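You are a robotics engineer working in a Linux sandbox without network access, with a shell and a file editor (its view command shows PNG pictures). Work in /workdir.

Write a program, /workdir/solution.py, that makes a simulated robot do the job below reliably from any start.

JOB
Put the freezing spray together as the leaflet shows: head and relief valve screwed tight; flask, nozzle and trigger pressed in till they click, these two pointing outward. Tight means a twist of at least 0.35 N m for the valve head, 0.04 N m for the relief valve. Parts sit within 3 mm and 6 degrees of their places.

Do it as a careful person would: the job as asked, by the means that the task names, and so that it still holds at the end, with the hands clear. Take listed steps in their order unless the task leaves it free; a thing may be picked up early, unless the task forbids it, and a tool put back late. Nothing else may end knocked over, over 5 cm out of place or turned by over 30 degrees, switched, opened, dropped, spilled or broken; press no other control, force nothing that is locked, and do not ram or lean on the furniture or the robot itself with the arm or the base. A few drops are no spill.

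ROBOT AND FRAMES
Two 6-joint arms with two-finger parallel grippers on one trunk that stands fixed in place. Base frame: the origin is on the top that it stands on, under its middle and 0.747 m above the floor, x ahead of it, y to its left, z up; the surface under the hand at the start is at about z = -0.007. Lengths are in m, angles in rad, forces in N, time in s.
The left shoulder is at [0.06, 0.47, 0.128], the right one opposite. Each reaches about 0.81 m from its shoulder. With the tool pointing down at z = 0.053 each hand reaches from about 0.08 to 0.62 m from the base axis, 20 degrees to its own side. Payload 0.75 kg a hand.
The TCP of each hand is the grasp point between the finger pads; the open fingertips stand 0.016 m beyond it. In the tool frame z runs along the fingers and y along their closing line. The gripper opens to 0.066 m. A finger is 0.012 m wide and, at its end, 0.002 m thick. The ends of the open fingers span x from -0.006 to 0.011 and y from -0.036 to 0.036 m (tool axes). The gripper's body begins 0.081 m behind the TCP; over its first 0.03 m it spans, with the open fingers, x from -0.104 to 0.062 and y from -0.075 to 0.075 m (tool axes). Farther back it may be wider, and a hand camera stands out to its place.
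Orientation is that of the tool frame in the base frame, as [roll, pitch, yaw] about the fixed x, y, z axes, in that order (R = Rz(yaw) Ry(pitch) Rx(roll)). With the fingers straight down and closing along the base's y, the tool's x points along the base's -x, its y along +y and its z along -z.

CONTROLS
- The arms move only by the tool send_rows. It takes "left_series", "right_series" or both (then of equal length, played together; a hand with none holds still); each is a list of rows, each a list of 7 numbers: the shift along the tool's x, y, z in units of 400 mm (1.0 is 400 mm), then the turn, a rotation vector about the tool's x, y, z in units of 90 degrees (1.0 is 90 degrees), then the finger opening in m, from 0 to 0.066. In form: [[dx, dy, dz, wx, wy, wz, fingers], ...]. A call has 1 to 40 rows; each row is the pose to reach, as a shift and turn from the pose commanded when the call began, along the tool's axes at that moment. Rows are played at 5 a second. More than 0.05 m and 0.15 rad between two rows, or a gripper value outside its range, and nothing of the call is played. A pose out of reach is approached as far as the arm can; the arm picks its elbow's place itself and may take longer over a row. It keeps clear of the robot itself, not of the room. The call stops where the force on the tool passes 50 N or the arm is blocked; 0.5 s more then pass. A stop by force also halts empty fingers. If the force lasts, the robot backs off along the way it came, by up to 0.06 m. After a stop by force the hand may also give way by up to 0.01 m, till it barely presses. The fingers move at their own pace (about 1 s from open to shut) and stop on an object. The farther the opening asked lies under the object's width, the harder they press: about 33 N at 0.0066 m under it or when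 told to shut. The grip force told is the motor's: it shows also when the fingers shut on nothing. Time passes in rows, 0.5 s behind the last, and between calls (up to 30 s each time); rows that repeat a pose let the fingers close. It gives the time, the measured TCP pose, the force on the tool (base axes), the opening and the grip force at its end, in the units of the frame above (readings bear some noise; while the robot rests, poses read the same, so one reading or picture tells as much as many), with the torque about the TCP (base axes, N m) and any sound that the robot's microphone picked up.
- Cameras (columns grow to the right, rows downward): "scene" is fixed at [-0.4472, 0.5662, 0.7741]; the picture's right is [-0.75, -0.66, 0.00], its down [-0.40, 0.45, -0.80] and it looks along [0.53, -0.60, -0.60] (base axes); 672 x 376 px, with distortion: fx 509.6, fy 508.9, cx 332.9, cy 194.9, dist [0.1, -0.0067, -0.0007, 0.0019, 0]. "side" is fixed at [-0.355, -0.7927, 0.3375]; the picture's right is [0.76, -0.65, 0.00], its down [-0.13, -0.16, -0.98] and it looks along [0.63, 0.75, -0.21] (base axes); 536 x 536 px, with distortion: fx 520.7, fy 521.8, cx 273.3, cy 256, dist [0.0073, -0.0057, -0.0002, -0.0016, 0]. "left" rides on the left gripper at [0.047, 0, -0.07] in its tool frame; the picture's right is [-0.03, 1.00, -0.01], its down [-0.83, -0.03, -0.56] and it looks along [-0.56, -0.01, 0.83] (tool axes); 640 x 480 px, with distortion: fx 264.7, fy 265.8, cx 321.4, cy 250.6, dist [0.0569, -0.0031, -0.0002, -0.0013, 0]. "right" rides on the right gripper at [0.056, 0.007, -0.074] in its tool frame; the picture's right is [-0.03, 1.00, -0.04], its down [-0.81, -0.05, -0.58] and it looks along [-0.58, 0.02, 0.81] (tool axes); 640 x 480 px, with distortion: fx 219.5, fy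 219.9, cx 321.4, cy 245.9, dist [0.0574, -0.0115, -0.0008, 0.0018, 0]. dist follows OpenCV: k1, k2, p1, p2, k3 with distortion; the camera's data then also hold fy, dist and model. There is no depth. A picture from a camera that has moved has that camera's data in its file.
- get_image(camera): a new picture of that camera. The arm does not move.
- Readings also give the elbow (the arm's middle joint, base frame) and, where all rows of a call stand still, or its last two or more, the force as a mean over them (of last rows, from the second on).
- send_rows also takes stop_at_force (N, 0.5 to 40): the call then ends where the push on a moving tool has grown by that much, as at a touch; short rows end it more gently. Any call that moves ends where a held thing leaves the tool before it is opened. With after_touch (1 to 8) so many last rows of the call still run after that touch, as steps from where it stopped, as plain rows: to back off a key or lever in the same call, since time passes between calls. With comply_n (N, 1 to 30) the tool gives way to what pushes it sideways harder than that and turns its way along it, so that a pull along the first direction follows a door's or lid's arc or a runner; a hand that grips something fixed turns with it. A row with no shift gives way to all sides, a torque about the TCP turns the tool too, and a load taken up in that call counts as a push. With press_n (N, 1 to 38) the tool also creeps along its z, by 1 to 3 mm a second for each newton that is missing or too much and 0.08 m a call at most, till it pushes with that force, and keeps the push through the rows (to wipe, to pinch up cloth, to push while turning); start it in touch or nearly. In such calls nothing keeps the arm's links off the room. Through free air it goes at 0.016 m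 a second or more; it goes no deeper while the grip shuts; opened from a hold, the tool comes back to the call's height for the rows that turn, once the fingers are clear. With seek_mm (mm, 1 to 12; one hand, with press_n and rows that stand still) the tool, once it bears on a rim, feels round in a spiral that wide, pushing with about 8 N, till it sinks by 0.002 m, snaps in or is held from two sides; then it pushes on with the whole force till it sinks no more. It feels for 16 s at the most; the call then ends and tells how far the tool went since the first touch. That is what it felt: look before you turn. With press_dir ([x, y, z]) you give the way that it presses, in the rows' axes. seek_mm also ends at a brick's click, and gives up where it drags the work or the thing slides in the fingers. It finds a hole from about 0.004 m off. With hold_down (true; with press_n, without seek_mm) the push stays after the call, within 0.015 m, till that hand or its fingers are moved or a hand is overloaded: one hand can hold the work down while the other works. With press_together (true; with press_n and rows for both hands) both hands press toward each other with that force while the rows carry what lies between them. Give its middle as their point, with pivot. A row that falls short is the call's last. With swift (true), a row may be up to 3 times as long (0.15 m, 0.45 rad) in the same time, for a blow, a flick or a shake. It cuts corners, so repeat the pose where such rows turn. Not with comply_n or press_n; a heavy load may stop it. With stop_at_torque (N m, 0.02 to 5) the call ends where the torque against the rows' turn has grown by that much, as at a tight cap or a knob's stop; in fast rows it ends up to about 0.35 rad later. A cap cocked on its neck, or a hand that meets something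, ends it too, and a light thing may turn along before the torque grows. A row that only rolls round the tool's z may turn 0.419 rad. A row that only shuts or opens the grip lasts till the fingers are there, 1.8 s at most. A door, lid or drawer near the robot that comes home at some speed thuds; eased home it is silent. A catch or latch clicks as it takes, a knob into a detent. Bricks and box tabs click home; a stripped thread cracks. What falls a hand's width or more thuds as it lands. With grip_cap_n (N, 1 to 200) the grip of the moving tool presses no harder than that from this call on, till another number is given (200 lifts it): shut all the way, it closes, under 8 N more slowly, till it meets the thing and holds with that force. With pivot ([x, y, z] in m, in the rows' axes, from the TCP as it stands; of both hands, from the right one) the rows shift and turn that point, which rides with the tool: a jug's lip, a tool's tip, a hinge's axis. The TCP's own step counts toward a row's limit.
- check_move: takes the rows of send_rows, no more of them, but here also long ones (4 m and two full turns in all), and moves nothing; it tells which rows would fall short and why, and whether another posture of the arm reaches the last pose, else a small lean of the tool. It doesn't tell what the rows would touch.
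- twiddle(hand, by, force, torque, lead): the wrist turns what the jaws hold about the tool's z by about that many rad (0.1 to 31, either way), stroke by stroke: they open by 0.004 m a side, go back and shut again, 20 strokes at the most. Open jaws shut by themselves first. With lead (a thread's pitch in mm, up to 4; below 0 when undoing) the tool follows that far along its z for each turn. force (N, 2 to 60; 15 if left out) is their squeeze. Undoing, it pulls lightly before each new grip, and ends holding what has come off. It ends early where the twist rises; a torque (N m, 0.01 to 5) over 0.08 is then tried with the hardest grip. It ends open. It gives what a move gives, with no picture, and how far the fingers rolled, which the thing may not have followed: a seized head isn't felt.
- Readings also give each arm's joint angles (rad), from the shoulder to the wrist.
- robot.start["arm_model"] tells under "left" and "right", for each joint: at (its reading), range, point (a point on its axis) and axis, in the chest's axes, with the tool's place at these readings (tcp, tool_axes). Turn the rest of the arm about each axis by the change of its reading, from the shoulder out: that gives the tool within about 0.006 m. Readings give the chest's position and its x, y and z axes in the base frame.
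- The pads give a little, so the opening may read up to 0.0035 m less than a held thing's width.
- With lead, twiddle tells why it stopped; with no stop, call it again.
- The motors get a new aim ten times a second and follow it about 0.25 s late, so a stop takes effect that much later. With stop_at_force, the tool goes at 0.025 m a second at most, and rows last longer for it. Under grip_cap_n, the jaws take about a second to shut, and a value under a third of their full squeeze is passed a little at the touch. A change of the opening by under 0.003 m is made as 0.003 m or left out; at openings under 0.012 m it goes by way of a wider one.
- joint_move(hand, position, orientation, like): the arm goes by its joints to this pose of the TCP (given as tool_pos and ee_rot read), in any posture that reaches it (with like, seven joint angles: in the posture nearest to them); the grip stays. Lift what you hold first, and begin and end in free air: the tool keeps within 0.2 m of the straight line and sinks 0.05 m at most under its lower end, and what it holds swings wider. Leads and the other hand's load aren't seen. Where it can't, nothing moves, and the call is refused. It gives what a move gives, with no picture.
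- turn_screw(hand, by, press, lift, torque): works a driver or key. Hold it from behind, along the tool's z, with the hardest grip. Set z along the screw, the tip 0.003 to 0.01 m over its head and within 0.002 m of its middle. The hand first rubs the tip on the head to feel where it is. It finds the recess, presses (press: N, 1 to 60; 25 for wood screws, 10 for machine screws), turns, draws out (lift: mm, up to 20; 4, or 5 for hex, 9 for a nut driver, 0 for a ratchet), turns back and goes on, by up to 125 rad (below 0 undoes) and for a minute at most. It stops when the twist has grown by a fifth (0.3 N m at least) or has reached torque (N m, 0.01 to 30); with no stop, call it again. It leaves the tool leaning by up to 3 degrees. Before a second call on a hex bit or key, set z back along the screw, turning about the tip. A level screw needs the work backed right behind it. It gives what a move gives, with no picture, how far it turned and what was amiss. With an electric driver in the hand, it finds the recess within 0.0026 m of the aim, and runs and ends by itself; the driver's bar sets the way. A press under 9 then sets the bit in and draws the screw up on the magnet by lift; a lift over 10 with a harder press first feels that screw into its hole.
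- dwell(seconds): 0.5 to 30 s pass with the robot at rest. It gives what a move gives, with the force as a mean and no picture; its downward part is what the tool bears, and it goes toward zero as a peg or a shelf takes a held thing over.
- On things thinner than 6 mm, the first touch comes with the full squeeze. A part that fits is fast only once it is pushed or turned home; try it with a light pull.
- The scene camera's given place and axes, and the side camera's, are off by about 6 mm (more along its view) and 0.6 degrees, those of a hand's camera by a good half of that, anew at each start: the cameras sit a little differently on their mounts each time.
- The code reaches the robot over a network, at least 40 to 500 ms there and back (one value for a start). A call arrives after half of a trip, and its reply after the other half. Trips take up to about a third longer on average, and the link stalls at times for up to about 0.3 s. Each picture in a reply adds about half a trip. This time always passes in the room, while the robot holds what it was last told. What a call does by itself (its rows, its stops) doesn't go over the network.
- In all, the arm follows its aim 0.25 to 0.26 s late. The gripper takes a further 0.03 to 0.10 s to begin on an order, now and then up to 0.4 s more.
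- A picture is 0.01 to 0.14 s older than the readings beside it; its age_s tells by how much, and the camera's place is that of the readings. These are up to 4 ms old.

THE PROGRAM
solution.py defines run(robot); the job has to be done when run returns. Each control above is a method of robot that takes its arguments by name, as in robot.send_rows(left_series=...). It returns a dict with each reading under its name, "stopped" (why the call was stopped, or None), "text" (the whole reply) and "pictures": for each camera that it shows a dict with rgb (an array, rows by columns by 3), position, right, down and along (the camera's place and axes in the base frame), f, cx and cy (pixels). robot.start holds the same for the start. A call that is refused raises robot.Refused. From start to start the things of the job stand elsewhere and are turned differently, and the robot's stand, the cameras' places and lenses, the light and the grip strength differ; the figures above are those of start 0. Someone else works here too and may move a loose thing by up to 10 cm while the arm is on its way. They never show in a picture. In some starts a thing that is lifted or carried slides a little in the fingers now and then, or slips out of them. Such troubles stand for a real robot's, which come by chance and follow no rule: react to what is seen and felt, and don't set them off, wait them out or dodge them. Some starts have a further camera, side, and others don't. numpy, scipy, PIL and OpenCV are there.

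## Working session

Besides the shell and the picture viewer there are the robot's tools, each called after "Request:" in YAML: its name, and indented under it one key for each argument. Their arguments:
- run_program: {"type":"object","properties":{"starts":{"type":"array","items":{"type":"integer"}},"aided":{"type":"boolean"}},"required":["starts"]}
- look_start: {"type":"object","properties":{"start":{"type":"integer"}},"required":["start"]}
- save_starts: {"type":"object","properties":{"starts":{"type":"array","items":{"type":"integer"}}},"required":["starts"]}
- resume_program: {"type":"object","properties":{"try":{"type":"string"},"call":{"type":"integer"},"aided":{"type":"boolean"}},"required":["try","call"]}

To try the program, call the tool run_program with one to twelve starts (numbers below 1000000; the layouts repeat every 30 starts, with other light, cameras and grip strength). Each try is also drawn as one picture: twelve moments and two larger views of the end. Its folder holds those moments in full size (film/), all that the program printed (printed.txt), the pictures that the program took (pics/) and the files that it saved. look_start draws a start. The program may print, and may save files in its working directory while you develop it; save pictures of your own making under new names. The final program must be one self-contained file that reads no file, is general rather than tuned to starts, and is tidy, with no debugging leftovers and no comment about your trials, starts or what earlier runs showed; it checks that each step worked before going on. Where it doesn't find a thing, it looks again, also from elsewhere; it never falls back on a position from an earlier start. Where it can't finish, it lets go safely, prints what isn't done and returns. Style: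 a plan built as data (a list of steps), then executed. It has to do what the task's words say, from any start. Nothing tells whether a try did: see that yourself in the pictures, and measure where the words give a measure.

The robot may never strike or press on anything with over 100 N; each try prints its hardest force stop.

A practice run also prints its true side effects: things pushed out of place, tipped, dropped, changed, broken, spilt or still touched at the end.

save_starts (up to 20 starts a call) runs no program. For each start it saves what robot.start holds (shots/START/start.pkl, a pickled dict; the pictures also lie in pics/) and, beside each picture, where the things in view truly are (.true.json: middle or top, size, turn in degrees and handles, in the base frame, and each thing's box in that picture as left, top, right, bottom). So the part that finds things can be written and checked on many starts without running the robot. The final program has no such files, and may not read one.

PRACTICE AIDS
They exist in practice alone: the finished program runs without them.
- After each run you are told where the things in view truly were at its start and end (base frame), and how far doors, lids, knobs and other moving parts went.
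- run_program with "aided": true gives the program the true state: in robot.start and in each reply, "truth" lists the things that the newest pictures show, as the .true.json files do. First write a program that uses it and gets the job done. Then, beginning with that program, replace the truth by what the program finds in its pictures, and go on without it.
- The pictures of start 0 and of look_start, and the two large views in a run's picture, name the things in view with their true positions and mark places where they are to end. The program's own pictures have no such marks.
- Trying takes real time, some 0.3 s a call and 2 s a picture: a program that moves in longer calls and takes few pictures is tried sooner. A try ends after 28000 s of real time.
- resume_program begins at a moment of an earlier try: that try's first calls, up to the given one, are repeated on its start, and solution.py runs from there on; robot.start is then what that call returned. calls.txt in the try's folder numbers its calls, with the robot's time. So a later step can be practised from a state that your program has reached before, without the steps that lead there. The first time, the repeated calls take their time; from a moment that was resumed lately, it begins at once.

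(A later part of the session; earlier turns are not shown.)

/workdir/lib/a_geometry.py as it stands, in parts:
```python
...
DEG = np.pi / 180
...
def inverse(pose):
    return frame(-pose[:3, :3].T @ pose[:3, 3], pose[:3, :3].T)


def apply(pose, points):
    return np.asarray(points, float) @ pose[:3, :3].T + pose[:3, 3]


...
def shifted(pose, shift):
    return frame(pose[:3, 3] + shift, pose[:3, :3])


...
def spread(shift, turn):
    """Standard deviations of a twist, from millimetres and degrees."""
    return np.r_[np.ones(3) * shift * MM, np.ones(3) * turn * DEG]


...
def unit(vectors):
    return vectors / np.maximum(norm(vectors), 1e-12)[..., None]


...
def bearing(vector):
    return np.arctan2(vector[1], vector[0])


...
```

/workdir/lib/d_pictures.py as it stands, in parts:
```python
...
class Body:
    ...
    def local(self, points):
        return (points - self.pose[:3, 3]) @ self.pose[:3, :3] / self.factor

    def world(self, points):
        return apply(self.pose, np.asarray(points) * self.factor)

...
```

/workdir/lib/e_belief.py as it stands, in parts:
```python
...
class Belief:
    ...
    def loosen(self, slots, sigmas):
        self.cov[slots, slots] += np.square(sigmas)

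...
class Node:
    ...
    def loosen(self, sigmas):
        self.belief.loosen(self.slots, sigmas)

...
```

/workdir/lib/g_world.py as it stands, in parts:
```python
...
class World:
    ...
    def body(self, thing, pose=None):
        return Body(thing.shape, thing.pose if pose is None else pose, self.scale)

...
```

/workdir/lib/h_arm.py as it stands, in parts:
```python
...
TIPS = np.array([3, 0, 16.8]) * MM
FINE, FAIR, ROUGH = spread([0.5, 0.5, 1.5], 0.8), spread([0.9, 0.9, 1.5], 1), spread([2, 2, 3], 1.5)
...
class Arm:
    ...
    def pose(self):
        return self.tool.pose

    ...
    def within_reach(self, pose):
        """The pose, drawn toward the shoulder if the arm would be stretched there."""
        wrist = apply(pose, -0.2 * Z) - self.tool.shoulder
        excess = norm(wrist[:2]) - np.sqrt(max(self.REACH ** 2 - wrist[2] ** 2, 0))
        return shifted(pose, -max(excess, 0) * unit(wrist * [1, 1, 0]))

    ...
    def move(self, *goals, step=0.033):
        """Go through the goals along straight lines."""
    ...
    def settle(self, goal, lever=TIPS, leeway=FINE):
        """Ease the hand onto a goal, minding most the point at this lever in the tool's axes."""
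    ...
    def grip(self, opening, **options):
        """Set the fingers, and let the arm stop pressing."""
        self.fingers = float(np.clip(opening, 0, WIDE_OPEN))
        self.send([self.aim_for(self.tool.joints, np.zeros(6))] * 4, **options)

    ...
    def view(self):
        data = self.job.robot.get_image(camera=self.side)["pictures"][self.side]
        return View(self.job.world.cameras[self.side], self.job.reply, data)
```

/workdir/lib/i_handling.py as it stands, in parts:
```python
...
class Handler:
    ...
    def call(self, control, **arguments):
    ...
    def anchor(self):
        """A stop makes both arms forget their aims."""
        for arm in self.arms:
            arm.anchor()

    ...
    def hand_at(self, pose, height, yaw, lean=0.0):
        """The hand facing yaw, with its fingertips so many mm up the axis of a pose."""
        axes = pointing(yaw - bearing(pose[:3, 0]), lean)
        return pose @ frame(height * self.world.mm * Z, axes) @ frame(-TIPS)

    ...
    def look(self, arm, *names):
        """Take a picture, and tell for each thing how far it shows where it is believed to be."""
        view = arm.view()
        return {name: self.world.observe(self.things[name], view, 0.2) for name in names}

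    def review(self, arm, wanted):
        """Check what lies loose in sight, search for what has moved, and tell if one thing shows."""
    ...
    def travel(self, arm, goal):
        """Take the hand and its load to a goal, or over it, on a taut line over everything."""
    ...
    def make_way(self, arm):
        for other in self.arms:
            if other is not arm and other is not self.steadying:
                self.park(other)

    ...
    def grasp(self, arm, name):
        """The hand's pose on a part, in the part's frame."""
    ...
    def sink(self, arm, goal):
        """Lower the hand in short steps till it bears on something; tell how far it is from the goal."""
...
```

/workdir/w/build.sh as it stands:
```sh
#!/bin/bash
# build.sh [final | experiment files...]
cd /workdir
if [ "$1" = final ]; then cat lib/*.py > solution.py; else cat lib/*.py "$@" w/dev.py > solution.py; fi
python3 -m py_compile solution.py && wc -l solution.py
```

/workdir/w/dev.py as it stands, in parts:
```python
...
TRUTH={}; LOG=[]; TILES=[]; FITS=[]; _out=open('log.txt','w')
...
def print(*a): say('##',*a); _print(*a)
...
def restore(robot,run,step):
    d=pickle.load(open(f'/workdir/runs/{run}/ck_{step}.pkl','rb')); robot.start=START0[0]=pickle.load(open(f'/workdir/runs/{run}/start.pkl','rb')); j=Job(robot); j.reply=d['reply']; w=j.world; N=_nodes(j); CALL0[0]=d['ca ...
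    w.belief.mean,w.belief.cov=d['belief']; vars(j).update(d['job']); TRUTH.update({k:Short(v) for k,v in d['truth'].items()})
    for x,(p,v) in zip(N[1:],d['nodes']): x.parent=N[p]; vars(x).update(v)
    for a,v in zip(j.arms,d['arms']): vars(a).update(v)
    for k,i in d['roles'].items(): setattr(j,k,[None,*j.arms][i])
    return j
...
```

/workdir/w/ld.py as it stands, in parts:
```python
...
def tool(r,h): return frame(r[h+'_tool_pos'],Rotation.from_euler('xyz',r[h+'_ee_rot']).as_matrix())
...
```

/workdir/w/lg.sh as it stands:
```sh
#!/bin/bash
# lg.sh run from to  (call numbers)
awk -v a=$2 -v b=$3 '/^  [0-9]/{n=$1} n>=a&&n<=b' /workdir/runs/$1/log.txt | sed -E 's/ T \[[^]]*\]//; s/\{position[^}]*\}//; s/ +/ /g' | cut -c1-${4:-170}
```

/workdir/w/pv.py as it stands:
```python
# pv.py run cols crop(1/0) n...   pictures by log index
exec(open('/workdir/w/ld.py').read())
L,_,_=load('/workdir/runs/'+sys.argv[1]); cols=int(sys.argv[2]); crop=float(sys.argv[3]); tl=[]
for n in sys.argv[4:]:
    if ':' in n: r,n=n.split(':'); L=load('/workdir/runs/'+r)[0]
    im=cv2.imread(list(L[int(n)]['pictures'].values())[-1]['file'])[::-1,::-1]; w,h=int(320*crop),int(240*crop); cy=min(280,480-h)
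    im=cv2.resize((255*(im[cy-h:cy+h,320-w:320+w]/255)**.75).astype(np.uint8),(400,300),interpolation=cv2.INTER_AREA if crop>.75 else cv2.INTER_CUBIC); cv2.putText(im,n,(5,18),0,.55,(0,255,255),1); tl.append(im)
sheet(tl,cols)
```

```bash
cd /workdir && w/lg.sh 051_start20 146 162 150; w/lg.sh 051_start26 149 164 150
```

```text
 147 t222.8 {right: 3} [ 59.7 -117. 56.5] F [-0.1, 3.0, 7.6] op18.6 g0.1
 148 t224.4 {right: 5} [ 60.6 -115.5 36.7] F [1.6, 2.2, 7.4] op18.6 g0.0
 fit 149r ring sup0.99 seen0.64 len370 m0.5 [-0.5 0.3 0.1 0. 0. 0. ]
 150 t225.8 {right: 2} [ 59.5 -116. 33.7] F [-1.0, -5.7, 4.6] op18.6 g0.1
 151 t226.8 {right: 2} [ 60.2 -114.9 33.7] F [-0.1, 10.1, -3.6] op18.6 g0.1
 152 t227.9 {right: 2} [ 59.8 -114.9 34.4] F [0.4, 10.7, -4.6] op18.6 g0.0
 153 t228.9 {right: 2} [ 60.1 -115.4 31.4] F [1.9, 2.8, 6.2] op18.6 g0.0
 154 t230.0 {right: 2} [ 60.2 -115.2 30.7] F [0.7, 3.7, 13.7] op18.0 g0.1
 155 t231.0 {right: 2} [ 60.2 -115.2 30.7] F [2.1, 5.0, 18.7] op18.0 g0.0
sink left 0.6 False
 156 t232.5 {right: 4} [ 59.5 -115. 30.8] F [0.6, 3.3, 2.3] op32.8 g0.0
 fit 157r ring sup0.31 seen0.66 len365 m4.3 [ 1. -0.8 -1.8 2.1 7.5 -0. ]
ring est [ -70.4 -108.9 7.4] [-0. -0.] true [ -70. -106. 6.8] [ 0.9 -1.1]
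 158 t234.8 {right: 6} [ 59.2 -117.4 54.5] F [1.6, -0.9, -9.1] op32.8 g0.1
 fit 159r ring sup0.06 seen0.83 len480 m1.7 [-2. -0.3 -0.5 -0.1 -0.7 0. ]
 fit 159r ring sup0.71 seen0.86 len426 m5.4 [ -3. 0.7 -24.5 4.4 -4.8 0.8]
in hand ring swing -105 [ 2.6 -0.6 24.1] [ 3.5 -5.3] op 0.2
 160 t236.8 {right: 4} [ 59. -117.9 67.6] F [1.0, 0.0, -9.6] op32.8 g0.1
 161 t241.9 {right: 22} [182.4 -13.5 185.4] F [-5.0, -20.1, -8.7] op32.8 g0.2
 fit 162r ring sup0.00 seen0.96 len471 m0.0 [0. 0. 0. 0. 0. 0.]
 fit 162r ring sup0.00 seen0.96 len471 m0.0 [0. 0. 0. 0. 0. 0.]
true ring[113.8 -65.2 -92.4]y94t0
## Setback (lay the seal ring round the neck): the ring does not show in the fingers
== None recover call 162 real 287 k 0.958
 149 t210.4 {right: 3} [271.6 -8.2 50.4] F [1.2, 3.7, 6.5] op18.2 g0.1
 150 t211.4 {right: 2} [271.4 -8.3 49.5] F [-5.2, -10.4, 0.4] op18.2 g0.2
 151 t213.0 {right: 5} [271.8 -8.3 30.3] F [1.3, 5.0, 6.4] op18.2 g0.1
 fit 152r ring sup0.89 seen0.66 len359 m0.7 [ 0. 0.5 0.3 0.1 0.1 -0. ]
 153 t214.1 {right: 2} [271.9 -8.6 25.5] F [-8.3, -19.3, 0.0] op18.2 g0.0
 154 t215.1 {right: 2} [271.5 -7.9 24. ] F [-0.1, 1.4, 5.3] op18.2 g0.1
 155 t216.0 {right: 2} [272.5 -7.7 22.9] F [-3.6, -6.1, 5.1] op18.2 g0.1
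 156 t217.0 {right: 2} [272.7 -7.3 22.8] F [6.5, 14.4, 11.3] op18.5 g0.8
 157 t218.0 {right: 2} [272.7 -7.2 22.8] F [-2.0, -6.2, 7.5] op18.5 g0.3
sink left 1.4 False
 158 t219.3 {right: 4} [273.4 -6.2 23.7] F [4.9, 13.2, 1.0] op32.5 g0.1
 fit 159r ring sup0.29 seen0.64 len363 m3.2 [-0.9 -2.8 0.4 2.4 1.7 0. ]
ring est [145.5 8.1 6.9] [-0. 0.] true [148. 11. 7.8] [0. 0.]
 160 t221.3 {right: 6} [273.3 -6.2 45.4] F [-0.3, -1.5, -8.5] op32.5 g0.1
 fit 161r ring sup0.39 seen0.77 len407 m5.0 [-0.6 -0.8 -1.4 10.4 5.8 -0.1]
 fit 161r ring sup0.44 seen0.77 len397 m2.0 [-0.9 -2.2 -3.2 11.3 4.9 -0.5]
true ring[-13.6 147.8 -71.9]y91t0
## Setback (lay the seal ring round the neck): the ring does not show in the fingers
== None recover call 161 real 244 k 0.949
 162 t223.1 {right: 4, grip_cap_n: 200} [273.4 -5.9 45.4] F [-4.8, -8.5, -4.8] op32.5 g0.1
 163 t224.9 {right: 6} [274. -3.9 159.3] F [-7.4, -16.3, -8.0] op32.5 g0.1
search ring 1 False [ 1.8 -2.8 18. ] 120 <ring [0.271, -0.003, 0.147] yNone tNone z0.149>
== 4 mount ring call 164 real 252 k 0.949
```

```bash
cd /workdir && export OMP_NUM_THREADS=1 OPENBLAS_NUM_THREADS=1; grep "fit.*ring" runs/044_start7/log.txt | head -12 | cut -c1-120;  grep "fit.*ring" runs/051_start26/log.txt | tail -12 | cut -c1-60; python w/pv.py 051_start20 4 0.42 149 157 159 162 051_start26:152 159 161 279
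```

```text
    fit 11l ring sup0.89 seen0.81 len328 m0.8 [-0.9  1.1  0.7 -0.1  0.  -0. ]
    fit 13l ring sup0.91 seen0.80 len407 m0.7 [-0.1  0.2 -0.1 -0.2  0.1 -0. ]
    fit 16l ring sup0.93 seen0.72 len415 m1.3 [-0.4  0.2  0.7 -0.1  0.  -0. ]
    fit 233r ring sup0.89 seen0.72 len394 m0.8 [ 0.  -0.6 -0
    fit 240r ring sup0.52 seen0.77 len427 m4.4 [-2.7 -0.9 -1
    fit 242r ring sup0.04 seen0.79 len440 m0.3 [-0.  -0.2  0
    fit 242r ring sup0.93 seen0.95 len465 m4.2 [  1.   -2.8 
    fit 245r ring sup0.00 seen0.95 len465 m0.0 [0. 0. 0. 0. 
    fit 245r ring sup0.00 seen0.95 len465 m0.0 [0. 0. 0. 0. 
    fit 268r ring sup0.94 seen1.00 len353 m1.1 [ 1.5  1.1 -0
    fit 270r ring sup0.87 seen0.91 len403 m1.2 [ 0.4  0.1  0
    fit 273r ring sup0.82 seen0.71 len394 m1.2 [ 0.2 -0.4  0
    fit 279r ring sup0.32 seen0.77 len429 m2.9 [-1.9  0.3 -0
    fit 281r ring sup0.38 seen0.78 len415 m4.9 [-1.2  0.2 -3
    fit 281r ring sup0.43 seen0.76 len399 m1.8 [-2.2  0.9 -5
```

View /workdir/w/a.png

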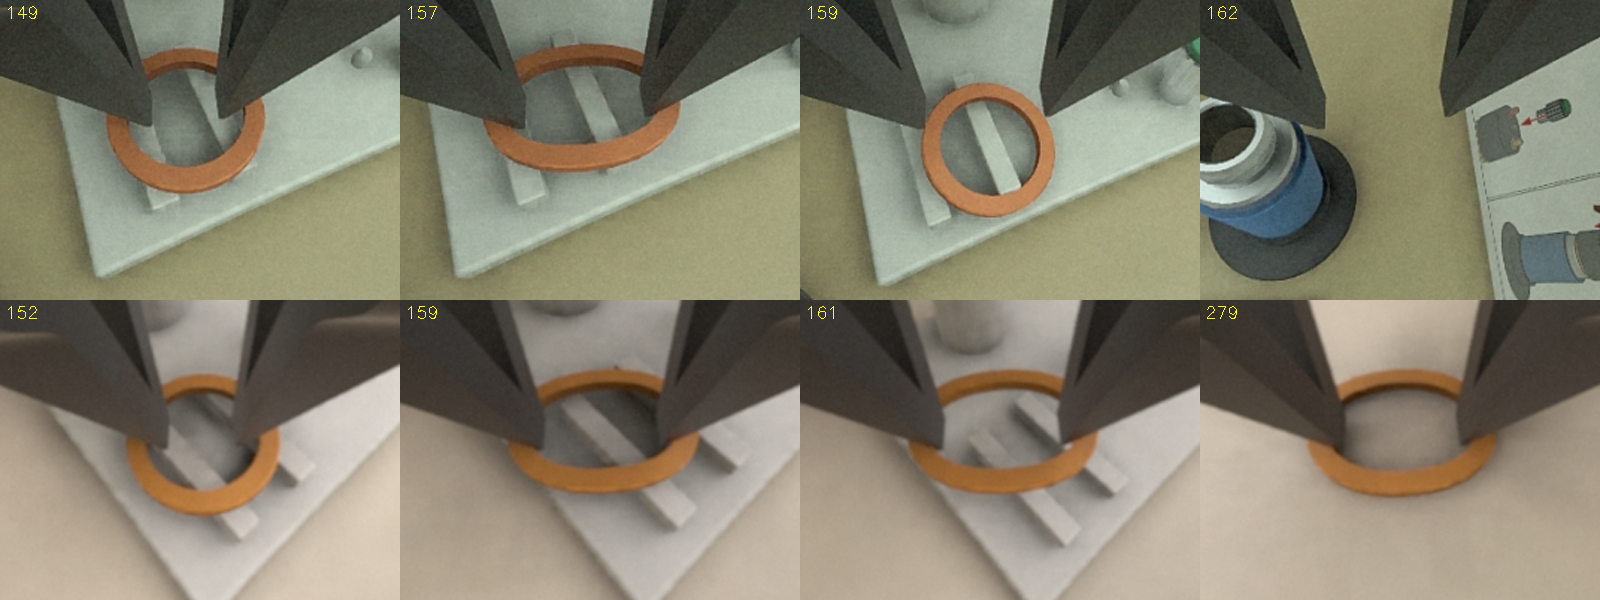

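```bash
cd /workdir && export OMP_NUM_THREADS=1 OPENBLAS_NUM_THREADS=1; awk '/^def run\(robot\)/{c++} c==2' runs/044_start7/solution.py | sed '/development wrapper/,$d'; w/lg.sh 044_start7 158 200 120 | cut -c1-130; ls runs/044_start7/pics | tail -20 | tr '\n' ' '
```

```text
def run(robot):
    n=[r for r in ('043_start7','043_start19','043_start22','043_start28','043_start6','043_start29') if abs(pickle.load(open(f'/workdir/runs/{r}/ck_4.pkl','rb'))['reply']['left_tool_pos'][0]-robot.dwell(seconds=.5)['left_tool_pos'][0])<.0004][0]
    j=restore(robot,n,4); arm=j.worker; ring=j.things['ring']; mm=j.world.mm
    for a in j.arms: a.anchor()
    j.make_way(arm)
    PARTS['ring']=Part("flask", (0, 0, 104.9), 23, -3.5, 46.6)
    g=j.grasp(arm,'ring')
    j.travel(arm, arm.within_reach(shifted(ring.pose@g,.075*Z))); j.review(arm,'ring')
    g=j.grasp(arm,'ring')
    arm.move(shifted(ring.pose@g,.03*Z),step=.02); j.look(arm,'ring','stand')
    arm.fingers=16*mm
    arm.settle(shifted(ring.pose@g,.012*Z),leeway=FAIR); j.look(arm,'ring')
    arm.settle(ring.pose@g,leeway=spread(.8,1)); rs(j,arm,'down')
    arm.grip(33*mm); rs(j,arm,'spread'); arm.view()
    ring.put(arm.tool,inverse(arm.pose)@ring.pose,spread(.5,1)); SQUASHED.pop('ring')
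    arm.move(shifted(arm.pose,.025*Z),step=.008); rs(j,arm,'up'); arm.view()
    fl=j.things['flask']; yaw=arm.inward
    j.travel(arm,j.hand_at(fl.pose,RIM+15,yaw)); rs(j,arm,'over'); j.look(arm,*j.mounted)
    arm.settle(j.hand_at(fl.pose,RIM+5,yaw)); j.look(arm,*j.mounted); rs(j,arm,'near')
    for i in range(2): j.call('dwell',seconds=15); rs(j,arm,'dwell')
    arm.settle(j.hand_at(fl.pose,RIM+.5,yaw),leeway=spread(.6,1)); arm.view(); rs(j,arm,'at')
    arm.grip(22*mm); arm.view(); rs(j,arm,'let')
    arm.move(j.hand_at(fl.pose,RIM+20,yaw)); arm.view(); rs(j,arm,'end')


 158 t239.0 {left: 3} [171.4 47.3 35.3] F [0.6, -4.1, 6.6] op14.6 g0.1
 159 t240.2 {left: 2} [171. 48.4 33.8] F [-2.0, 8.3, 1.6] op14.6 g0.0
 fit 16l ring sup0.93 seen0.72 len415 m1.3 [-0.4 0.2 0.7 -0.1 0. -0. ]
 161 t241.8 {left: 3} [171.6 46.9 26.9] F [1.3, -4.9, 14.0] op13.9 g0.1
 162 t242.9 {left: 2} [171.6 47.2 27. ] F [-4.4, 15.0, 5.8] op14.9 g0.2
 163 t244.1 {left: 2} [171.6 47.2 27. ] F [-3.8, 12.9, 6.8] op14.6 g0.3
 164 t245.2 {left: 2} [171.6 47.2 27. ] F [-4.1, 10.6, 9.2] op14.9 g0.9
 165 t246.3 {left: 2} [171.7 47.2 27. ] F [-1.6, 2.6, 10.8] op14.9 g0.4
 166 t247.4 {left: 2} [171.7 47.2 27. ] F [-3.9, 13.1, 10.1] op14.9 g0.0
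 167 t248.5 {left: 2} [171.7 47.2 27. ] F [-2.5, 2.6, 14.3] op14.6 g0.9
 168 t249.6 {left: 2} [171.7 47.2 27. ] F [-2.1, 3.1, 14.3] op14.6 g0.3
 169 t250.7 {left: 2} [171.7 47.3 27. ] F [-3.1, 10.0, 12.1] op14.9 g0.5
## down t251 op15.9 [ 2.9 0.4 -1.8] [0.1 0.5] top+2 ring[ 88.2 -75.7 -91.4]y-93t0
 170 t252.2 {left: 4} [171.5 48.4 27.3] F [-0.8, 7.5, 5.7] op30.7 g0.0
## spread t252 op32.8 [ 2.8 0.3 -1.5] [-1.2 1.6] top+2 ring[ 89.2 -75.8 -91.4]y-93t0
 172 t254.4 {left: 6} [170.5 51.1 42.7] F [0.5, 3.1, -10.0] op31.0 g0.0
## up t254 op33.2 [ 3. 0.9 -1.1] [-2.1 0.8] top+3 ring[ 93.2 -75. -75.4]y-93t0
 174 t256.3 {left: 4} [168.8 54.7 47.1] F [-0.4, 2.0, -9.6] op31.0 g0.0
 175 t260.6 {left: 18} [ 97.5 -45.3 143.5] F [-1.3, 29.2, -8.7] op31.0 g0.1
## over t261 op33.2 [ 0.2 -2.4 -0.7] [-1.9 1.1] top+2 ring[ 4. 0.8 25.6]y-93t0
 fit 32l foot sup0.73 seen0.45 len403 m1.6 [-0.5 0.9 2. -0.2 0. -0. ]
 fit 32l flask sup0.75 seen0.48 len388 m1.4 [ 0. 0.3 1. -0.3 0. -0. ]
 fit 32l sleeve sup0.81 seen0.43 len311 m1.4 [ 0. -0.2 2.2 0.3 -0.2 -0.1]
 177 t262.6 {left: 2} [ 97.7 -46.5 143.4] F [-0.3, 5.4, 1.8] op31.0 g0.0
 178 t263.7 {left: 2} [ 97.7 -46.6 143.4] F [-1.3, 20.8, -4.8] op31.0 g0.1
 179 t264.8 {left: 2} [ 97.8 -48.8 143.3] F [-0.2, 4.4, 0.9] op31.0 g0.1
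 180 t265.9 {left: 2} [ 97.8 -48.6 140.9] F [1.3, -15.3, 7.3] op31.0 g0.1
 181 t267.0 {left: 2} [ 98.2 -47.9 140.8] F [-0.4, 9.6, -7.1] op31.0 g0.0
 182 t268.1 {left: 2} [ 98.3 -48.8 140.7] F [2.1, -22.2, 4.0] op31.0 g0.0
 183 t269.2 {left: 2} [ 97.8 -48.5 140.7] F [0.2, -6.2, -3.0] op31.0 g0.1
 184 t270.4 {left: 2} [ 97.8 -48.8 140.7] F [1.8, -18.1, 3.0] op31.0 g0.1
 fit 41l foot sup0.74 seen0.44 len407 m0.3 [-0. 0.1 0.2 -0. -0. 0. ]
 fit 41l flask sup0.87 seen0.50 len434 m0.5 [ 0. 0.1 -0. -0. 0.1 0. ]
 fit 41l sleeve sup0.85 seen0.43 len328 m0.6 [ 0.1 0.1 0.3 -0. 0.1 0.2]
## near t270 op33.2 [ 1. -1.8 -2.8] [-1.1 0.6] top+2 ring[ 0. 0. 22.6]y-93t0
 186 t286.7 dwell {seconds: 15} [ 178.2 -376.4 219.8] F [5.8, 6.6, 4.8] op65.7 g0.2
## dwell t287 op33.2 [ 1. -1.8 -2.8] [0.3 1.4] top+2 ring[ 0. 0. 22.6]y-93t0
 187 t302.4 dwell {seconds: 15} [ 178.1 -376.4 219.8] F [5.8, 6.2, 5.0] op65.7 g0.0
## dwell t302 op33.2 [ 1. -1.8 -2.8] [0.3 1.4] top+2 ring[ 0. 0. 22.6]y-93t0
 188 t303.5 {left: 2} [ 97.9 -48.8 137.2] F [-0.2, 2.0, 3.7] op31.0 g0.1
 189 t304.6 {left: 2} [ 98.1 -48.8 137.1] F [1.5, -26.7, 6.3] op31.0 g0.1
 190 t305.7 {left: 2} [ 98. -48.9 136.9] F [0.9, -15.3, 0.0] op31.0 g0.1
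 191 t306.8 {left: 2} [ 98. -48.9 136.9] F [1.6, -14.0, -0.5] op31.0 g0.0
 192 t307.9 {left: 2} [ 97.9 -48. 136.4] F [1.4, -19.1, 1.6] op31.0 g0.4
 193 t309.0 {left: 2} [ 97.9 -47.9 136.4] F [1.1, -8.8, -3.2] op31.0 g0.5
 194 t310.1 {left: 2} [ 97.9 -48. 136.8] F [1.5, -10.7, -1.7] op31.0 g0.1
 195 t311.2 {left: 2} [ 97.8 -47.5 137.3] F [-1.0, 8.4, -8.3] op31.0 g0.1
## at t311 op33.2 [ 0.5 -1.8 -3.2] [-0.1 0.6] top+2 ring[ 1. -0.1 19.6]y-93t0
 197 t313.0 {left: 4} [ 97.8 -47.4 138.4] F [-0.2, 11.6, -5.9] op20.8 g0.0
## let t313 op22.3 [-1.9 0.2 17.8] [3.4 3.3] top+2 ring[-1.1 -1.9 -0.4]y-93t0
 199 t314.6 {left: 3} [ 97.6 -43.2 151.8] F [3.1, -26.3, 2.5] op20.8 g0.1
## end t315 op22.3 [-6.2 0.2 31.3] [3.2 3.4] top+2 ring[-1.1 -1.9 -0.4]y-93t0
## 57 calls, 182 s, cpu 3 s
182_left.json 182_left.png 184_left.json 184_left.png 187_left.json 187_left.png 199_left.json 199_left.png 201_left.json 201_left.png 205_left.json 205_left.png 215_left.json 215_left.png 228_left.json 228_left.png 230_left.json 230_left.png 232_left.json 232_left.png 
```

```bash
cd /workdir && sed -n 70,200p lib/d_pictures.py; cat lib/f_fitting.py; grep -n "SQUASHED\|oval" old/v043/*.py old/v043/lib/*.py 2>/dev/null | head -12; grep -A6 "^def rs" runs/044_start7/solution.py
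```

```text
    def edge_maps(self, colour):
        """The edges beside this colour with their directions stacked, in ever halved sizes."""
        near = cv2.dilate(likeness(colour, self.rgb), np.ones((5, 5)))
        maps = [np.vstack(self.edges * near).astype(np.uint8)]
        for _ in range(4):
            maps.append(cv2.pyrDown(cv2.dilate(maps[-1], np.ones((3, 3))) // 2 + maps[-1] // 2))
        return maps

    def edge_offsets(self, pixels, normals, reach):
        """How far along each normal the nearest clear edge lies, and its strength."""
        along = np.arange(-reach - 1, reach + 1.01, 0.5)
        across = normals[:, ::-1] * [1, -1]
        grid = (pixels[:, None, None] + normals[:, None, None] * along[:, None, None]
                + across[:, None, None] * np.array([-1.2, 0, 1.2])[:, None])
        profile = remap(self.rgb, grid).mean(2)
        change = profile[:, 2:] - profile[:, :-2]
        slope = norm(change - 0.4 * change.mean(-1, keepdims=True))
        left, mid, right = slope[:, :-2], slope[:, 1:-1], slope[:, 2:]
        merit = mid * (mid >= left) * (mid > right) * np.exp(-(along[2:-2] / reach) ** 2)
        best = merit.argmax(1)
        left, mid, right, merit = (v[np.arange(len(best)), best] for v in (left, mid, right, merit))
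        fine = 0.25 * (right - left) / np.maximum(2 * mid - left - right, 1e-6)
        return along[2:-2][best] + np.clip(fine, -0.25, 0.25), mid * (merit > 0)


class Body:
    """A shape at a pose and a size."""

    def __init__(self, shape, pose, scale=1.0):
        self.shape, self.pose, self.factor = shape, pose, scale * MM

    def local(self, points):
        return (points - self.pose[:3, 3]) @ self.pose[:3, :3] / self.factor

    def world(self, points):
        return apply(self.pose, np.asarray(points) * self.factor)

    def blocks(self, points, ends):
        return self.shape.blocks(self.local(points), self.local(ends))


class Outline:
    """The edge samples of a body that a camera at some pose would see."""

    def __init__(self, picture, camera, body, screens=()):
        eye, view = camera[:3, 3], inverse(camera)
        points, steps, out, kind, owner = body.shape.edges(body.local(eye))
        colour = body.shape.colours[owner]
        index = np.flatnonzero((kind != HIDDEN) & (colour != "rough"))
        lifted = body.world(points + 0.25 * out)
        index = index[~body.blocks(lifted[index], eye)]
        self.whole = len(index)
        seen = apply(view, lifted[index])
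        index = index[picture.contains(picture.project(seen)) & (seen[:, 2] > 0.01)]
        for screen in screens:
            index = index[~screen.blocks(body.world(points[index] + out[index]), eye)]
            index = index[~screen.blocks(lifted[index], eye)]
        self.index, self.kind, self.colour = index, kind[index], colour[index]
        self.points = body.world(points[index])
        self.pixels = picture.project(apply(view, self.points))
        ahead, outside = (picture.project(apply(view, body.world(points[index] + 0.1 * v[index])))
                          - self.pixels for v in (steps, out))
        self.lengths = 10 * norm(ahead)
        self.weights = np.minimum(self.lengths, 8) * np.where(self.colour == "mirror", 0.4, 1)
        self.normals = unit(ahead)[:, ::-1] * [1, -1]
        self.normals *= np.where(dot(self.normals, outside) < 0, -1, 1)[:, None]
        moved = picture.project(apply(view, self.points[:, None] + 1e-5 * np.eye(3)))
        self.pull = dot(moved - self.pixels[:, None], self.normals[:, None]) / 1e-5

    def slopes(self, pose):
        """Pixels along the normals for each unit of a twist of the samples about this pose."""
        return np.c_[self.pull, np.cross(self.points - pose[:3, 3], self.pull)]


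# ---------------------------------------------------------------- finding a shape in a picture

SCATTER = qmc.Sobol(6, seed=1).random(512)
SCATTER_NORMAL = ndtri(0.005 + 0.99 * SCATTER)


def edge_scores(picture, camera, outline, pivot, twists, level, count=90):
    """How well the outline lies on edges of its colour, for each of many twists about pivot."""
    share = np.cumsum(outline.weights) / outline.weights.sum()
    chosen = np.searchsorted(share, (np.arange(count) + 0.5) / count)
    turns = camera[:3, :3].T @ Rotation.from_rotvec(twists[:, 3:]).as_matrix()
    points = ((outline.points[chosen] - pivot) @ turns.transpose(0, 2, 1)
              + apply(inverse(camera), pivot + twists[:, :3])[:, None])
    pixels = picture.project(points)
    inside = picture.contains(pixels)
    direction = np.round(bearing(outline.normals[chosen].T) / np.pi * 8) % 8
    pixels[..., 1] += direction * picture.size[1]
    scores = np.zeros(inside.shape)
    for colour in set(outline.colour[chosen]):
        mine = outline.colour[chosen] == colour
        scores[:, mine] = remap(picture.edge_maps(colour)[level], pixels[:, mine] / 2 ** level)
    return (scores * inside).mean(1) / 255


class Fit:
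    """Where a picture shows a body, as a twist from where it is expected with some covariance."""

    def __init__(self, picture, camera, body, screens, prior, breadth=1.3):
        self.picture, self.camera, self.body = picture, camera, body
        self.screens, self.prior = screens, prior
        self.twist = np.zeros(6)
        self.support = self.seen = self.length = 0.0
        if self.hunt(breadth):
            self.polish()

    @classmethod
    def best(cls, *setting):
        """The best of a wide search and, unless that is beyond doubt, of narrower ones."""
        fits = []
        for breadth in (1.3, 0.45, 0):
            fits.append(cls(*setting, breadth))
            if not 0.1 < fits[0].support < 0.85:
                break
        return max(fits, key=lambda fit: fit.support - 0.003 * fit.surprise ** 2)

    @property
    def pose(self):
        return nudged(self.body.pose, self.twist)

    def outline(self):
        body = Body(self.body.shape, self.pose, self.body.factor / MM)
        outline = Outline(self.picture, self.camera, body, self.screens)
        self.seen, self.length = len(outline.index) / max(outline.whole, 1), outline.lengths.sum()
        return outline if len(outline.index) >= 10 and self.length > 30 else None

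    def hunt(self, breadth):
        """Try many twists within so many standard deviations, and narrow them down on the best."""
        outline = self.outline()
        if not outline:
            return False
        root = np.linalg.cholesky(self.prior)
        slopes = outline.slopes(self.pose) @ root * np.sqrt(2 / len(outline.index))
        _, sway, ways = np.linalg.svd(slopes, full_matrices=False)
        width, place = sway[0] * breadth, np.zeros(6)
        while width > 1:
            tries = SCATTER_NORMAL * np.minimum(width / (sway + 1e-9), breadth) @ ways
            level = int(np.clip(np.log2(width) - 0.3, 0, 4))
            scores = edge_scores(self.picture, self.camera, outline, self.pose[:3, 3],
                                 tries @ root.T, level)
            scores *= np.exp(-0.004 * norm(place + tries) ** 2)
            order = np.argsort(-scores)[:8]
            close = norm((tries[order] - tries[order[0]]) @ ways.T * sway) < 1.5 * width
            place = place + tries[order[close]].mean(0)
            self.twist, width = root @ place, width * 0.65
            outline = self.outline()
            if not outline:
                return False
        return True

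    def polish(self):
        """Pull the outline onto the nearest edges, and count how much of it they bear out."""
        for reach in (5, 3.5, 2.5, 2, 2):
            outline = self.outline()
            if not outline:
                return
            offsets, strength = self.picture.edge_offsets(outline.pixels, outline.normals, reach)
            trust = ramp(strength, 1.5, 4) * self.colouring(outline, offsets)
            weights = (trust * np.minimum(1, outline.lengths / 5) * (3 / reach) ** 2
                       / (1 + (2.5 * offsets / reach) ** 2) ** 2)
            slopes = outline.slopes(self.pose)
            self.information = slopes.T @ (slopes * weights[:, None])
            self.pull = slopes.T @ (weights * offsets) + self.information @ self.twist
            self.twist = self.prior @ np.linalg.solve(np.eye(6) + self.information @ self.prior,
                                                      self.pull)
        self.support = np.average(trust * ramp(abs(offsets), 1.6, 0.8), weights=outline.weights)

    def colouring(self, outline, offsets):
        """How well the pixels just inside the edges fit the body's colours."""
        depths = offsets[:, None] - np.array([1, 2, 3])
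        rgb = remap(self.picture.rgb,
                    outline.pixels[:, None] + outline.normals[:, None] * depths[..., None])
        fits = np.zeros(len(offsets))
        for colour in set(outline.colour):
            mine = outline.colour == colour
            fits[mine] = likeness(colour, rgb[mine]).max(1)
        return fits

    @property
    def surprise(self):
        return np.sqrt(self.twist @ np.linalg.solve(self.prior, self.twist))
old/v043/b_solids.py:127:def oval(colour, radii, heights, power=1.0):
old/v043/c_shapes.py:56:SQUASHED = {
old/v043/c_shapes.py:57:    "foot": Shape(oval("black", (49.45, 34.6), (0, 4.6)),
old/v043/c_shapes.py:58:                  oval("rough", (30.6, 21.4), (4, 25.9))),
old/v043/c_shapes.py:59:    "ring": Shape(oval("orange", (25.5, 19.8), (0, 4.5), 0.94)),
old/v043/dev.py:47:        key=lambda b:next((k for k,s in SHAPES.items() if s is b.shape),None) or next((k+'*' for k,s in SQUASHED.items() if s is b.shape),None) or ('trunk' if b.shape is TRUNK_SHAPE else next(round(t.opening/MM,1) for t in self.tools.values() if t.body().shape is b.shape))
old/v043/g_world.py:18:        squashed = self.name in SQUASHED and isinstance(self.parent, Tool)
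old/v043/g_world.py:19:        return (SQUASHED if squashed else SHAPES)[self.name]
old/v043/i_handling.py:237:        thing.put(arm.tool, held, spread(1, [1, 2, 4 if name in SQUASHED else 1.5]))
def rs(j,arm,label):
    t=TRUTH['seal ring']; c=np.array(t['corners']); n=unit(np.cross(c[2]-c[0],c[3]-c[1])); n=n*np.sign(n[2]); B=inverse(arm.pose)
    print(label,f"t{j.reply['time']:.0f} op{arm.tool.opening/j.world.mm:.1f}",(apply(B,np.array(t['centre']))-TIPS)*1000,(B[:3,:3]@n)[:2]/DEG,f"top+{(t['top_z']-t['centre'][2])*1000:.0f}",rel('ring'))
def run(robot):
    n=[r for r in ('043_start7','043_start19','043_start22','043_start28','043_start6','043_start29') if abs(pickle.load(open(f'/workdir/runs/{r}/ck_4.pkl','rb'))['reply']['left_tool_pos'][0]-robot.dwell(seconds=.5)['left_tool_pos'][0])<.0004][0]
    j=restore(robot,n,4); arm=j.worker; ring=j.things['ring']; mm=j.world.mm
    for a in j.arms: a.anchor()
```

```bash
cd /workdir && cat > w/x2.py <<'E'

def rs(j,arm,label):
    t=TRUTH['seal ring']; c=np.array(t['corners']); n=unit(np.cross(c[2]-c[0],c[3]-c[1])); n=n*np.sign(n[2]); B=inverse(arm.pose)
    print(label,len(LOG),f"op{arm.tool.opening/j.world.mm:.1f}",(apply(B,np.array(t['centre']))-TIPS)*1000,(B[:3,:3]@n)[:2]/DEG,f"top+{(t['top_z']-t['centre'][2])*1000:.0f}",TRUTH['spray parts stand']['centre'][:2])
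def run(robot):
    j=restore(robot,'051_start20',4); arm=j.worker; ring=j.things['ring']; mm=j.world.mm; st=j.things['stand']
    j.anchor(); j.make_way(arm)
    g=ring.pose@j.grasp(arm,'ring')
    j.travel(arm, arm.within_reach(shifted(g,.075*Z))); j.review(arm,'ring')
    for along,depth,sp in((0,0,27),(0,0,28.5),(0,0,30),(0,0,31.5),(1,3,28),(1,3,31)):
        arm.fingers=17*mm; yaw=bearing(st.pose[:3,0])+(np.pi if along else 75*DEG)
        def G(h):
            p=ring.pose
            if along: p=shifted(p,-(j.world.body(st).local(p[:3,3])[0]+74.7)*mm*st.pose[:3,0])
            return j.hand_at(p,h,yaw,-8*DEG*along)
        if along: j.travel(arm,G(75))
        arm.move(G(30),step=.02); ring.loosen(spread([3,3,0],0)); st.loosen(spread([2,2,0],[0,0,2])); j.look(arm,'ring','stand')
        arm.move(G(6),step=.008); j.look(arm,'ring'); arm.settle(G(4),leeway=FAIR)
        if along: arm.settle(G(-depth),leeway=spread(.8,1))
        else: j.sink(arm,G(-1))
        rs(j,arm,f'{along} {depth} {sp} down'); arm.grip(sp*mm); rs(j,arm,'  spread'); arm.view(); low=arm.pose
        arm.move(shifted(low,.025*Z),step=.008); rs(j,arm,'  up'); arm.view()
        j.call('dwell',seconds=12); rs(j,arm,'  dwell')
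        if TRUTH['seal ring']['centre'][2]>.022: arm.move(shifted(low,.003*Z),step=.008)
        arm.grip(17*mm); arm.move(shifted(low,.025*Z),step=.008)
E
w/build.sh w/x2.py
```

```text
2051 solution.py
```

Request:
resume_program:
  try: "051_start20"
  call: 141
  aided: true

```text
start 20: the program ran to its end; ended at 395 s after 98 calls; force stops 0; side effects: none; picture: runs/052_start20/film.png
truly, at the start (base frame, m): spray foot middle [0.151, 0.09, 0.009], turned -74.0 degrees; insulating sleeve middle [0.256, 0.244, 0.033], turned -58.0 degrees; seal ring middle [0.054, -0.108, 0.014]; dip tube middle [0.126, -0.127, 0.059], turned 130.0 degrees; spray flask middle [0.157, 0.282, 0.058], turned -93.0 degrees; valve head middle [0.032, 0.334, 0.02], turned -54.0 degrees; relief valve middle [0.047, -0.191, 0.019], turned -69.0 degrees; spray nozzle middle [0.058, -0.258, 0.043], turned -88.0 degrees; spray trigger middle [0.131, -0.254, 0.039], turned 90.0 degrees; leaflet middle [0.364, -0.048, 0.138], turned -89.0 degrees; drying beads tub middle [0.557, -0.581, 0.042], turned -92.0 degrees; spray parts stand middle [0.089, -0.177, 0.047], turned -88.0 degrees
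truly, at the end (base frame, m): spray foot middle [0.123, -0.001, 0.009], turned -24.0 degrees; insulating sleeve middle [0.122, 0.0, 0.058], turned -117.0 degrees; seal ring middle [0.042, -0.1, 0.01]; dip tube middle [0.124, -0.135, 0.059], turned 130.0 degrees; spray flask middle [0.123, -0.001, 0.066], turned -94.0 degrees; valve head middle [0.032, 0.334, 0.02], turned -54.0 degrees; relief valve middle [0.046, -0.198, 0.019], turned -69.0 degrees; spray nozzle middle [0.057, -0.267, 0.043], turned -88.0 degrees; spray trigger middle [0.129, -0.261, 0.039], turned 91.0 degrees; spray parts stand middle [0.087, -0.185, 0.047], turned -88.0 degrees; leaflet middle [0.364, -0.048, 0.138], turned -89.0 degrees
0 0 27 down 14 op18.2 [ 0.5 -0.6 -3.9] [-3.8 -0.4] top+2 [0.089, -0.177]
  spread 15 op26.9 [ 1.8 -0.5 -3.4] [-2.4 -4. ] top+2 [0.089, -0.179]
  up 17 op27.2 [ 2.2 -0.2 18.4] [ 1.6 -3.1] top+2 [0.089, -0.179]
  dwell 19 op27.2 [ 2.1 -0.2 18.5] [ 1.6 -3.1] top+2 [0.089, -0.179]
0 0 28.5 down 30 op16.4 [ 0.8 -0.3 -3.8] [-2.6 -4.7] top+2 [0.089, -0.179]
  spread 31 op28.7 [ 1.3  0.7 -3.8] [3.1 2.8] top+2 [0.089, -0.175]
  up 33 op28.7 [ 1.3  1.  20. ] [2.4 3.1] top+2 [0.089, -0.175]
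  dwell 35 op28.7 [ 1.2  1.  20. ] [2.4 3.1] top+2 [0.089, -0.175]
0 0 30 down 44 op17.8 [ 0.3  0.1 -3.7] [2.8 3.5] top+2 [0.089, -0.175]
  spread 45 op29.9 [ 2.3  0.2 -3.4] [0.1 0.8] top+2 [0.088, -0.179]
  up 47 op30.3 [ 2.3 -1.7 20.7] [-2.3 -2.7] top+2 [0.088, -0.18]
  dwell 49 op30.3 [ 2.3 -1.8 20.7] [-2.3 -2.7] top+2 [0.088, -0.18]
0 0 31.5 down 58 op16.1 [ 0.9 -0.8 -3.5] [-1.4 -2. ] top+2 [0.088, -0.178]
  spread 59 op31.5 [ 1.3  0.8 -3.2] [1.1 1.3] top+2 [0.087, -0.184]
  up 61 op31.7 [ 1.5  0.4 -2.9] [0.2 0.2] top+2 [0.087, -0.184]
  dwell 63 op31.7 [ 1.5  0.4 -2.8] [0.2 0.2] top+2 [0.087, -0.184]
1 3 28 down 76 op16.9 [-8.8  1.6 -7.1] [19.8 -0.8] top+4 [0.087, -0.185]
  spread 77 op28.5 [-7.9  0.8 -7. ] [27.1  0.8] top+9 [0.087, -0.185]
  up 79 op28.5 [-14.4   1.9  14.2] [25.4  0.9] top+8 [0.087, -0.185]
  dwell 81 op28.5 [-14.4   1.9  14.2] [25.4  0.9] top+8 [0.087, -0.185]
1 3 31 down 92 op16.9 [-10.    0.6  -9.1] [28.3  0.1] top+10 [0.087, -0.185]
  spread 93 op30.6 [-9.2  1.4 -7. ] [27.5  3.8] top+10 [0.087, -0.185]
  up 95 op30.6 [-18.7   9.2  17.6] [6.2 6.6] top+6 [0.087, -0.185]
  dwell 97 op30.6 [-18.7   9.2  17.7] [6.2 6.6] top+6 [0.087, -0.185]
99 calls, 219 s, cpu 4 s
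```

```bash
cd /workdir && export OMP_NUM_THREADS=1 OPENBLAS_NUM_THREADS=1; cat w/last.py; ls runs/052_start20/pics/*.png | wc -l
```

```text
# last.py run side count skip
import cv2,glob,numpy as np,sys,os
F=sorted(glob.glob(f'/workdir/runs/{sys.argv[1]}/pics/*_{sys.argv[2]}.png'),key=lambda f:int(os.path.basename(f).split('_')[0]))[-int(sys.argv[3]):][:6]
tl=[cv2.resize(cv2.imread(f)[::-1,::-1][140:380,160:480],(400,300),interpolation=cv2.INTER_CUBIC) for f in F]
cv2.imwrite('/workdir/w/a.png',np.vstack([np.hstack(tl[:3]),np.hstack(tl[3:])]))
26
```

```bash
cd /workdir && cat > w/last.py <<'E'
# last.py run side crop idx...   (indices among that side's pictures, negative from the end)
import cv2,glob,numpy as np,sys,os
F=sorted(glob.glob(f'/workdir/runs/{sys.argv[1]}/pics/*_{sys.argv[2]}.png'),key=lambda f:int(os.path.basename(f).split('_')[0])); c=float(sys.argv[3]); w,h=int(320*c),int(240*c); cy=min(270,480-h)
tl=[cv2.resize(cv2.imread(F[int(i)])[::-1,::-1][cy-h:cy+h,320-w:320+w],(400,300),interpolation=cv2.INTER_CUBIC) for i in sys.argv[4:]]
while len(tl)%4: tl.append(0*tl[0])
cv2.imwrite('/workdir/w/a.png',np.vstack([np.hstack(tl[i:i+4]) for i in range(0,len(tl),4)]))
E
python w/last.py 052_start20 right .36 -22 -18 -14 -10 -9 -7 -6 -5
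```

```text
(no output)
```

View /workdir/w/a.png

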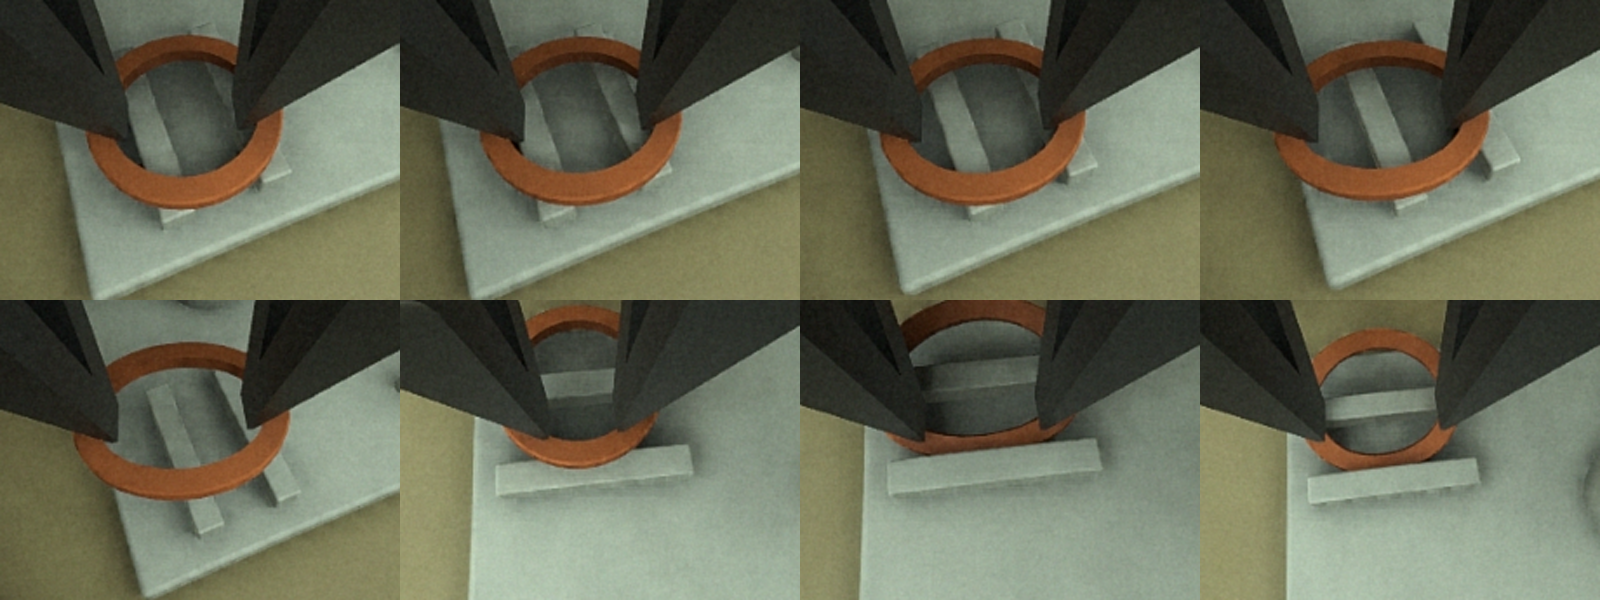

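```bash
cd /workdir && sed -i 's/for along,depth,sp in(.*/for along,depth,sp in((1,3,29),(1,3,31),(1,3,33),(1,1.5,31),(1,4.5,31),(1,1.5,33)):/; s/if along: j.travel(arm,G(75))/if sp==29: j.travel(arm,G(75))/; s/-8\*DEG\*along/-10*DEG*along/' w/x2.py && w/build.sh w/x2.py
```

```text
2051 solution.py
```

Request:
resume_program:
  try: "051_start20"
  call: 141
  aided: true

```text
start 20: the program ran to its end; ended at 394 s after 96 calls; force stops 0; side effects: none; picture: runs/053_start20/film.png
truly, at the start (base frame, m): spray foot middle [0.151, 0.09, 0.009], turned -74.0 degrees; insulating sleeve middle [0.256, 0.244, 0.033], turned -58.0 degrees; seal ring middle [0.054, -0.108, 0.014]; dip tube middle [0.126, -0.127, 0.059], turned 130.0 degrees; spray flask middle [0.157, 0.282, 0.058], turned -93.0 degrees; valve head middle [0.032, 0.334, 0.02], turned -54.0 degrees; relief valve middle [0.047, -0.191, 0.019], turned -69.0 degrees; spray nozzle middle [0.058, -0.258, 0.043], turned -88.0 degrees; spray trigger middle [0.131, -0.254, 0.039], turned 90.0 degrees; leaflet middle [0.364, -0.048, 0.138], turned -89.0 degrees; drying beads tub middle [0.557, -0.581, 0.042], turned -92.0 degrees; spray parts stand middle [0.089, -0.177, 0.047], turned -88.0 degrees
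truly, at the end (base frame, m): spray foot middle [0.123, -0.001, 0.009], turned -24.0 degrees; insulating sleeve middle [0.122, 0.0, 0.058], turned -117.0 degrees; seal ring middle [0.055, -0.115, 0.014]; dip tube middle [0.126, -0.128, 0.059], turned 130.0 degrees; spray flask middle [0.123, -0.001, 0.066], turned -94.0 degrees; valve head middle [0.032, 0.334, 0.02], turned -54.0 degrees; relief valve middle [0.047, -0.191, 0.019], turned -69.0 degrees; spray nozzle middle [0.058, -0.259, 0.043], turned -88.0 degrees; spray trigger middle [0.131, -0.255, 0.039], turned 90.0 degrees; spray parts stand middle [0.089, -0.178, 0.047], turned -88.0 degrees; leaflet middle [0.364, -0.048, 0.138], turned -89.0 degrees
1 3 29 down 15 op17.2 [ 3.1  1.  -5.7] [10.4 -0.1] top+2 [0.089, -0.177]
  spread 16 op28.5 [ 1.3  0.9 -6.1] [ 7.4 -0.2] top+2 [0.089, -0.177]
  up 18 op28.7 [-4.3  0.8 15.3] [10.7 -0. ] top+2 [0.089, -0.177]
  dwell 20 op28.7 [-4.3  0.8 15.3] [10.7 -0. ] top+2 [0.089, -0.177]
1 3 31 down 32 op17.2 [-0.6  0.7 -7.1] [12.  -3.3] top+2 [0.089, -0.177]
  spread 33 op30.6 [-1.6  0.7 -7.3] [11.1  0.7] top+2 [0.089, -0.177]
  up 35 op30.6 [-2.   1.  -6.7] [ 8.6 -0.6] top+2 [0.089, -0.177]
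  dwell 37 op30.6 [-2.1  1.  -6.6] [ 8.6 -0.6] top+2 [0.089, -0.177]
1 3 33 down 47 op17.2 [-0.5  1.1 -6.9] [10. -0.] top+2 [0.089, -0.177]
  spread 48 op32.7 [-0.5  1.1 -6.9] [10. -0.] top+2 [0.089, -0.177]
  up 50 op32.7 [-0.5  1.4 -6.3] [ 8.8 -0.6] top+3 [0.089, -0.177]
  dwell 52 op32.7 [-1.5  1.3 -6.4] [ 8.8 -0.6] top+3 [0.089, -0.177]
1 1.5 31 down 61 op17.5 [-2.7  2.1 -5.7] [7.8 3.4] top+2 [0.089, -0.177]
  spread 62 op30.9 [-2.3  1.1 -5.7] [11.   0.8] top+2 [0.089, -0.177]
  up 64 op30.9 [-2.5  1.  -5. ] [ 8.9 -0.7] top+2 [0.089, -0.177]
  dwell 66 op30.9 [-2.5  1.  -4.9] [ 8.9 -0.8] top+2 [0.089, -0.177]
1 4.5 31 down 76 op17.2 [-3.   1.9 -7.9] [8.  3.5] top+2 [0.089, -0.177]
  spread 77 op30.6 [-1.9  1.9 -7.7] [11.2  0.8] top+2 [0.089, -0.177]
  up 79 op30.6 [-1.9  1.1 -8. ] [10.3  0.1] top+2 [0.089, -0.177]
  dwell 81 op30.6 [-1.9  1.1 -8. ] [10.3  0.1] top+2 [0.089, -0.177]
1 1.5 33 down 90 op17.5 [-4.   2.  -5.7] [10.  0.] top+2 [0.089, -0.177]
  spread 91 op33.0 [-3.   1.  -5.5] [11.3  0.7] top+2 [0.089, -0.177]
  up 93 op33.3 [ 2.   0.4 19.5] [ 7.9 -1.1] top+2 [0.089, -0.178]
  dwell 95 op33.3 [ 2.   0.4 19.6] [ 7.9 -1.1] top+2 [0.089, -0.178]
97 calls, 248 s, cpu 4 s
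```

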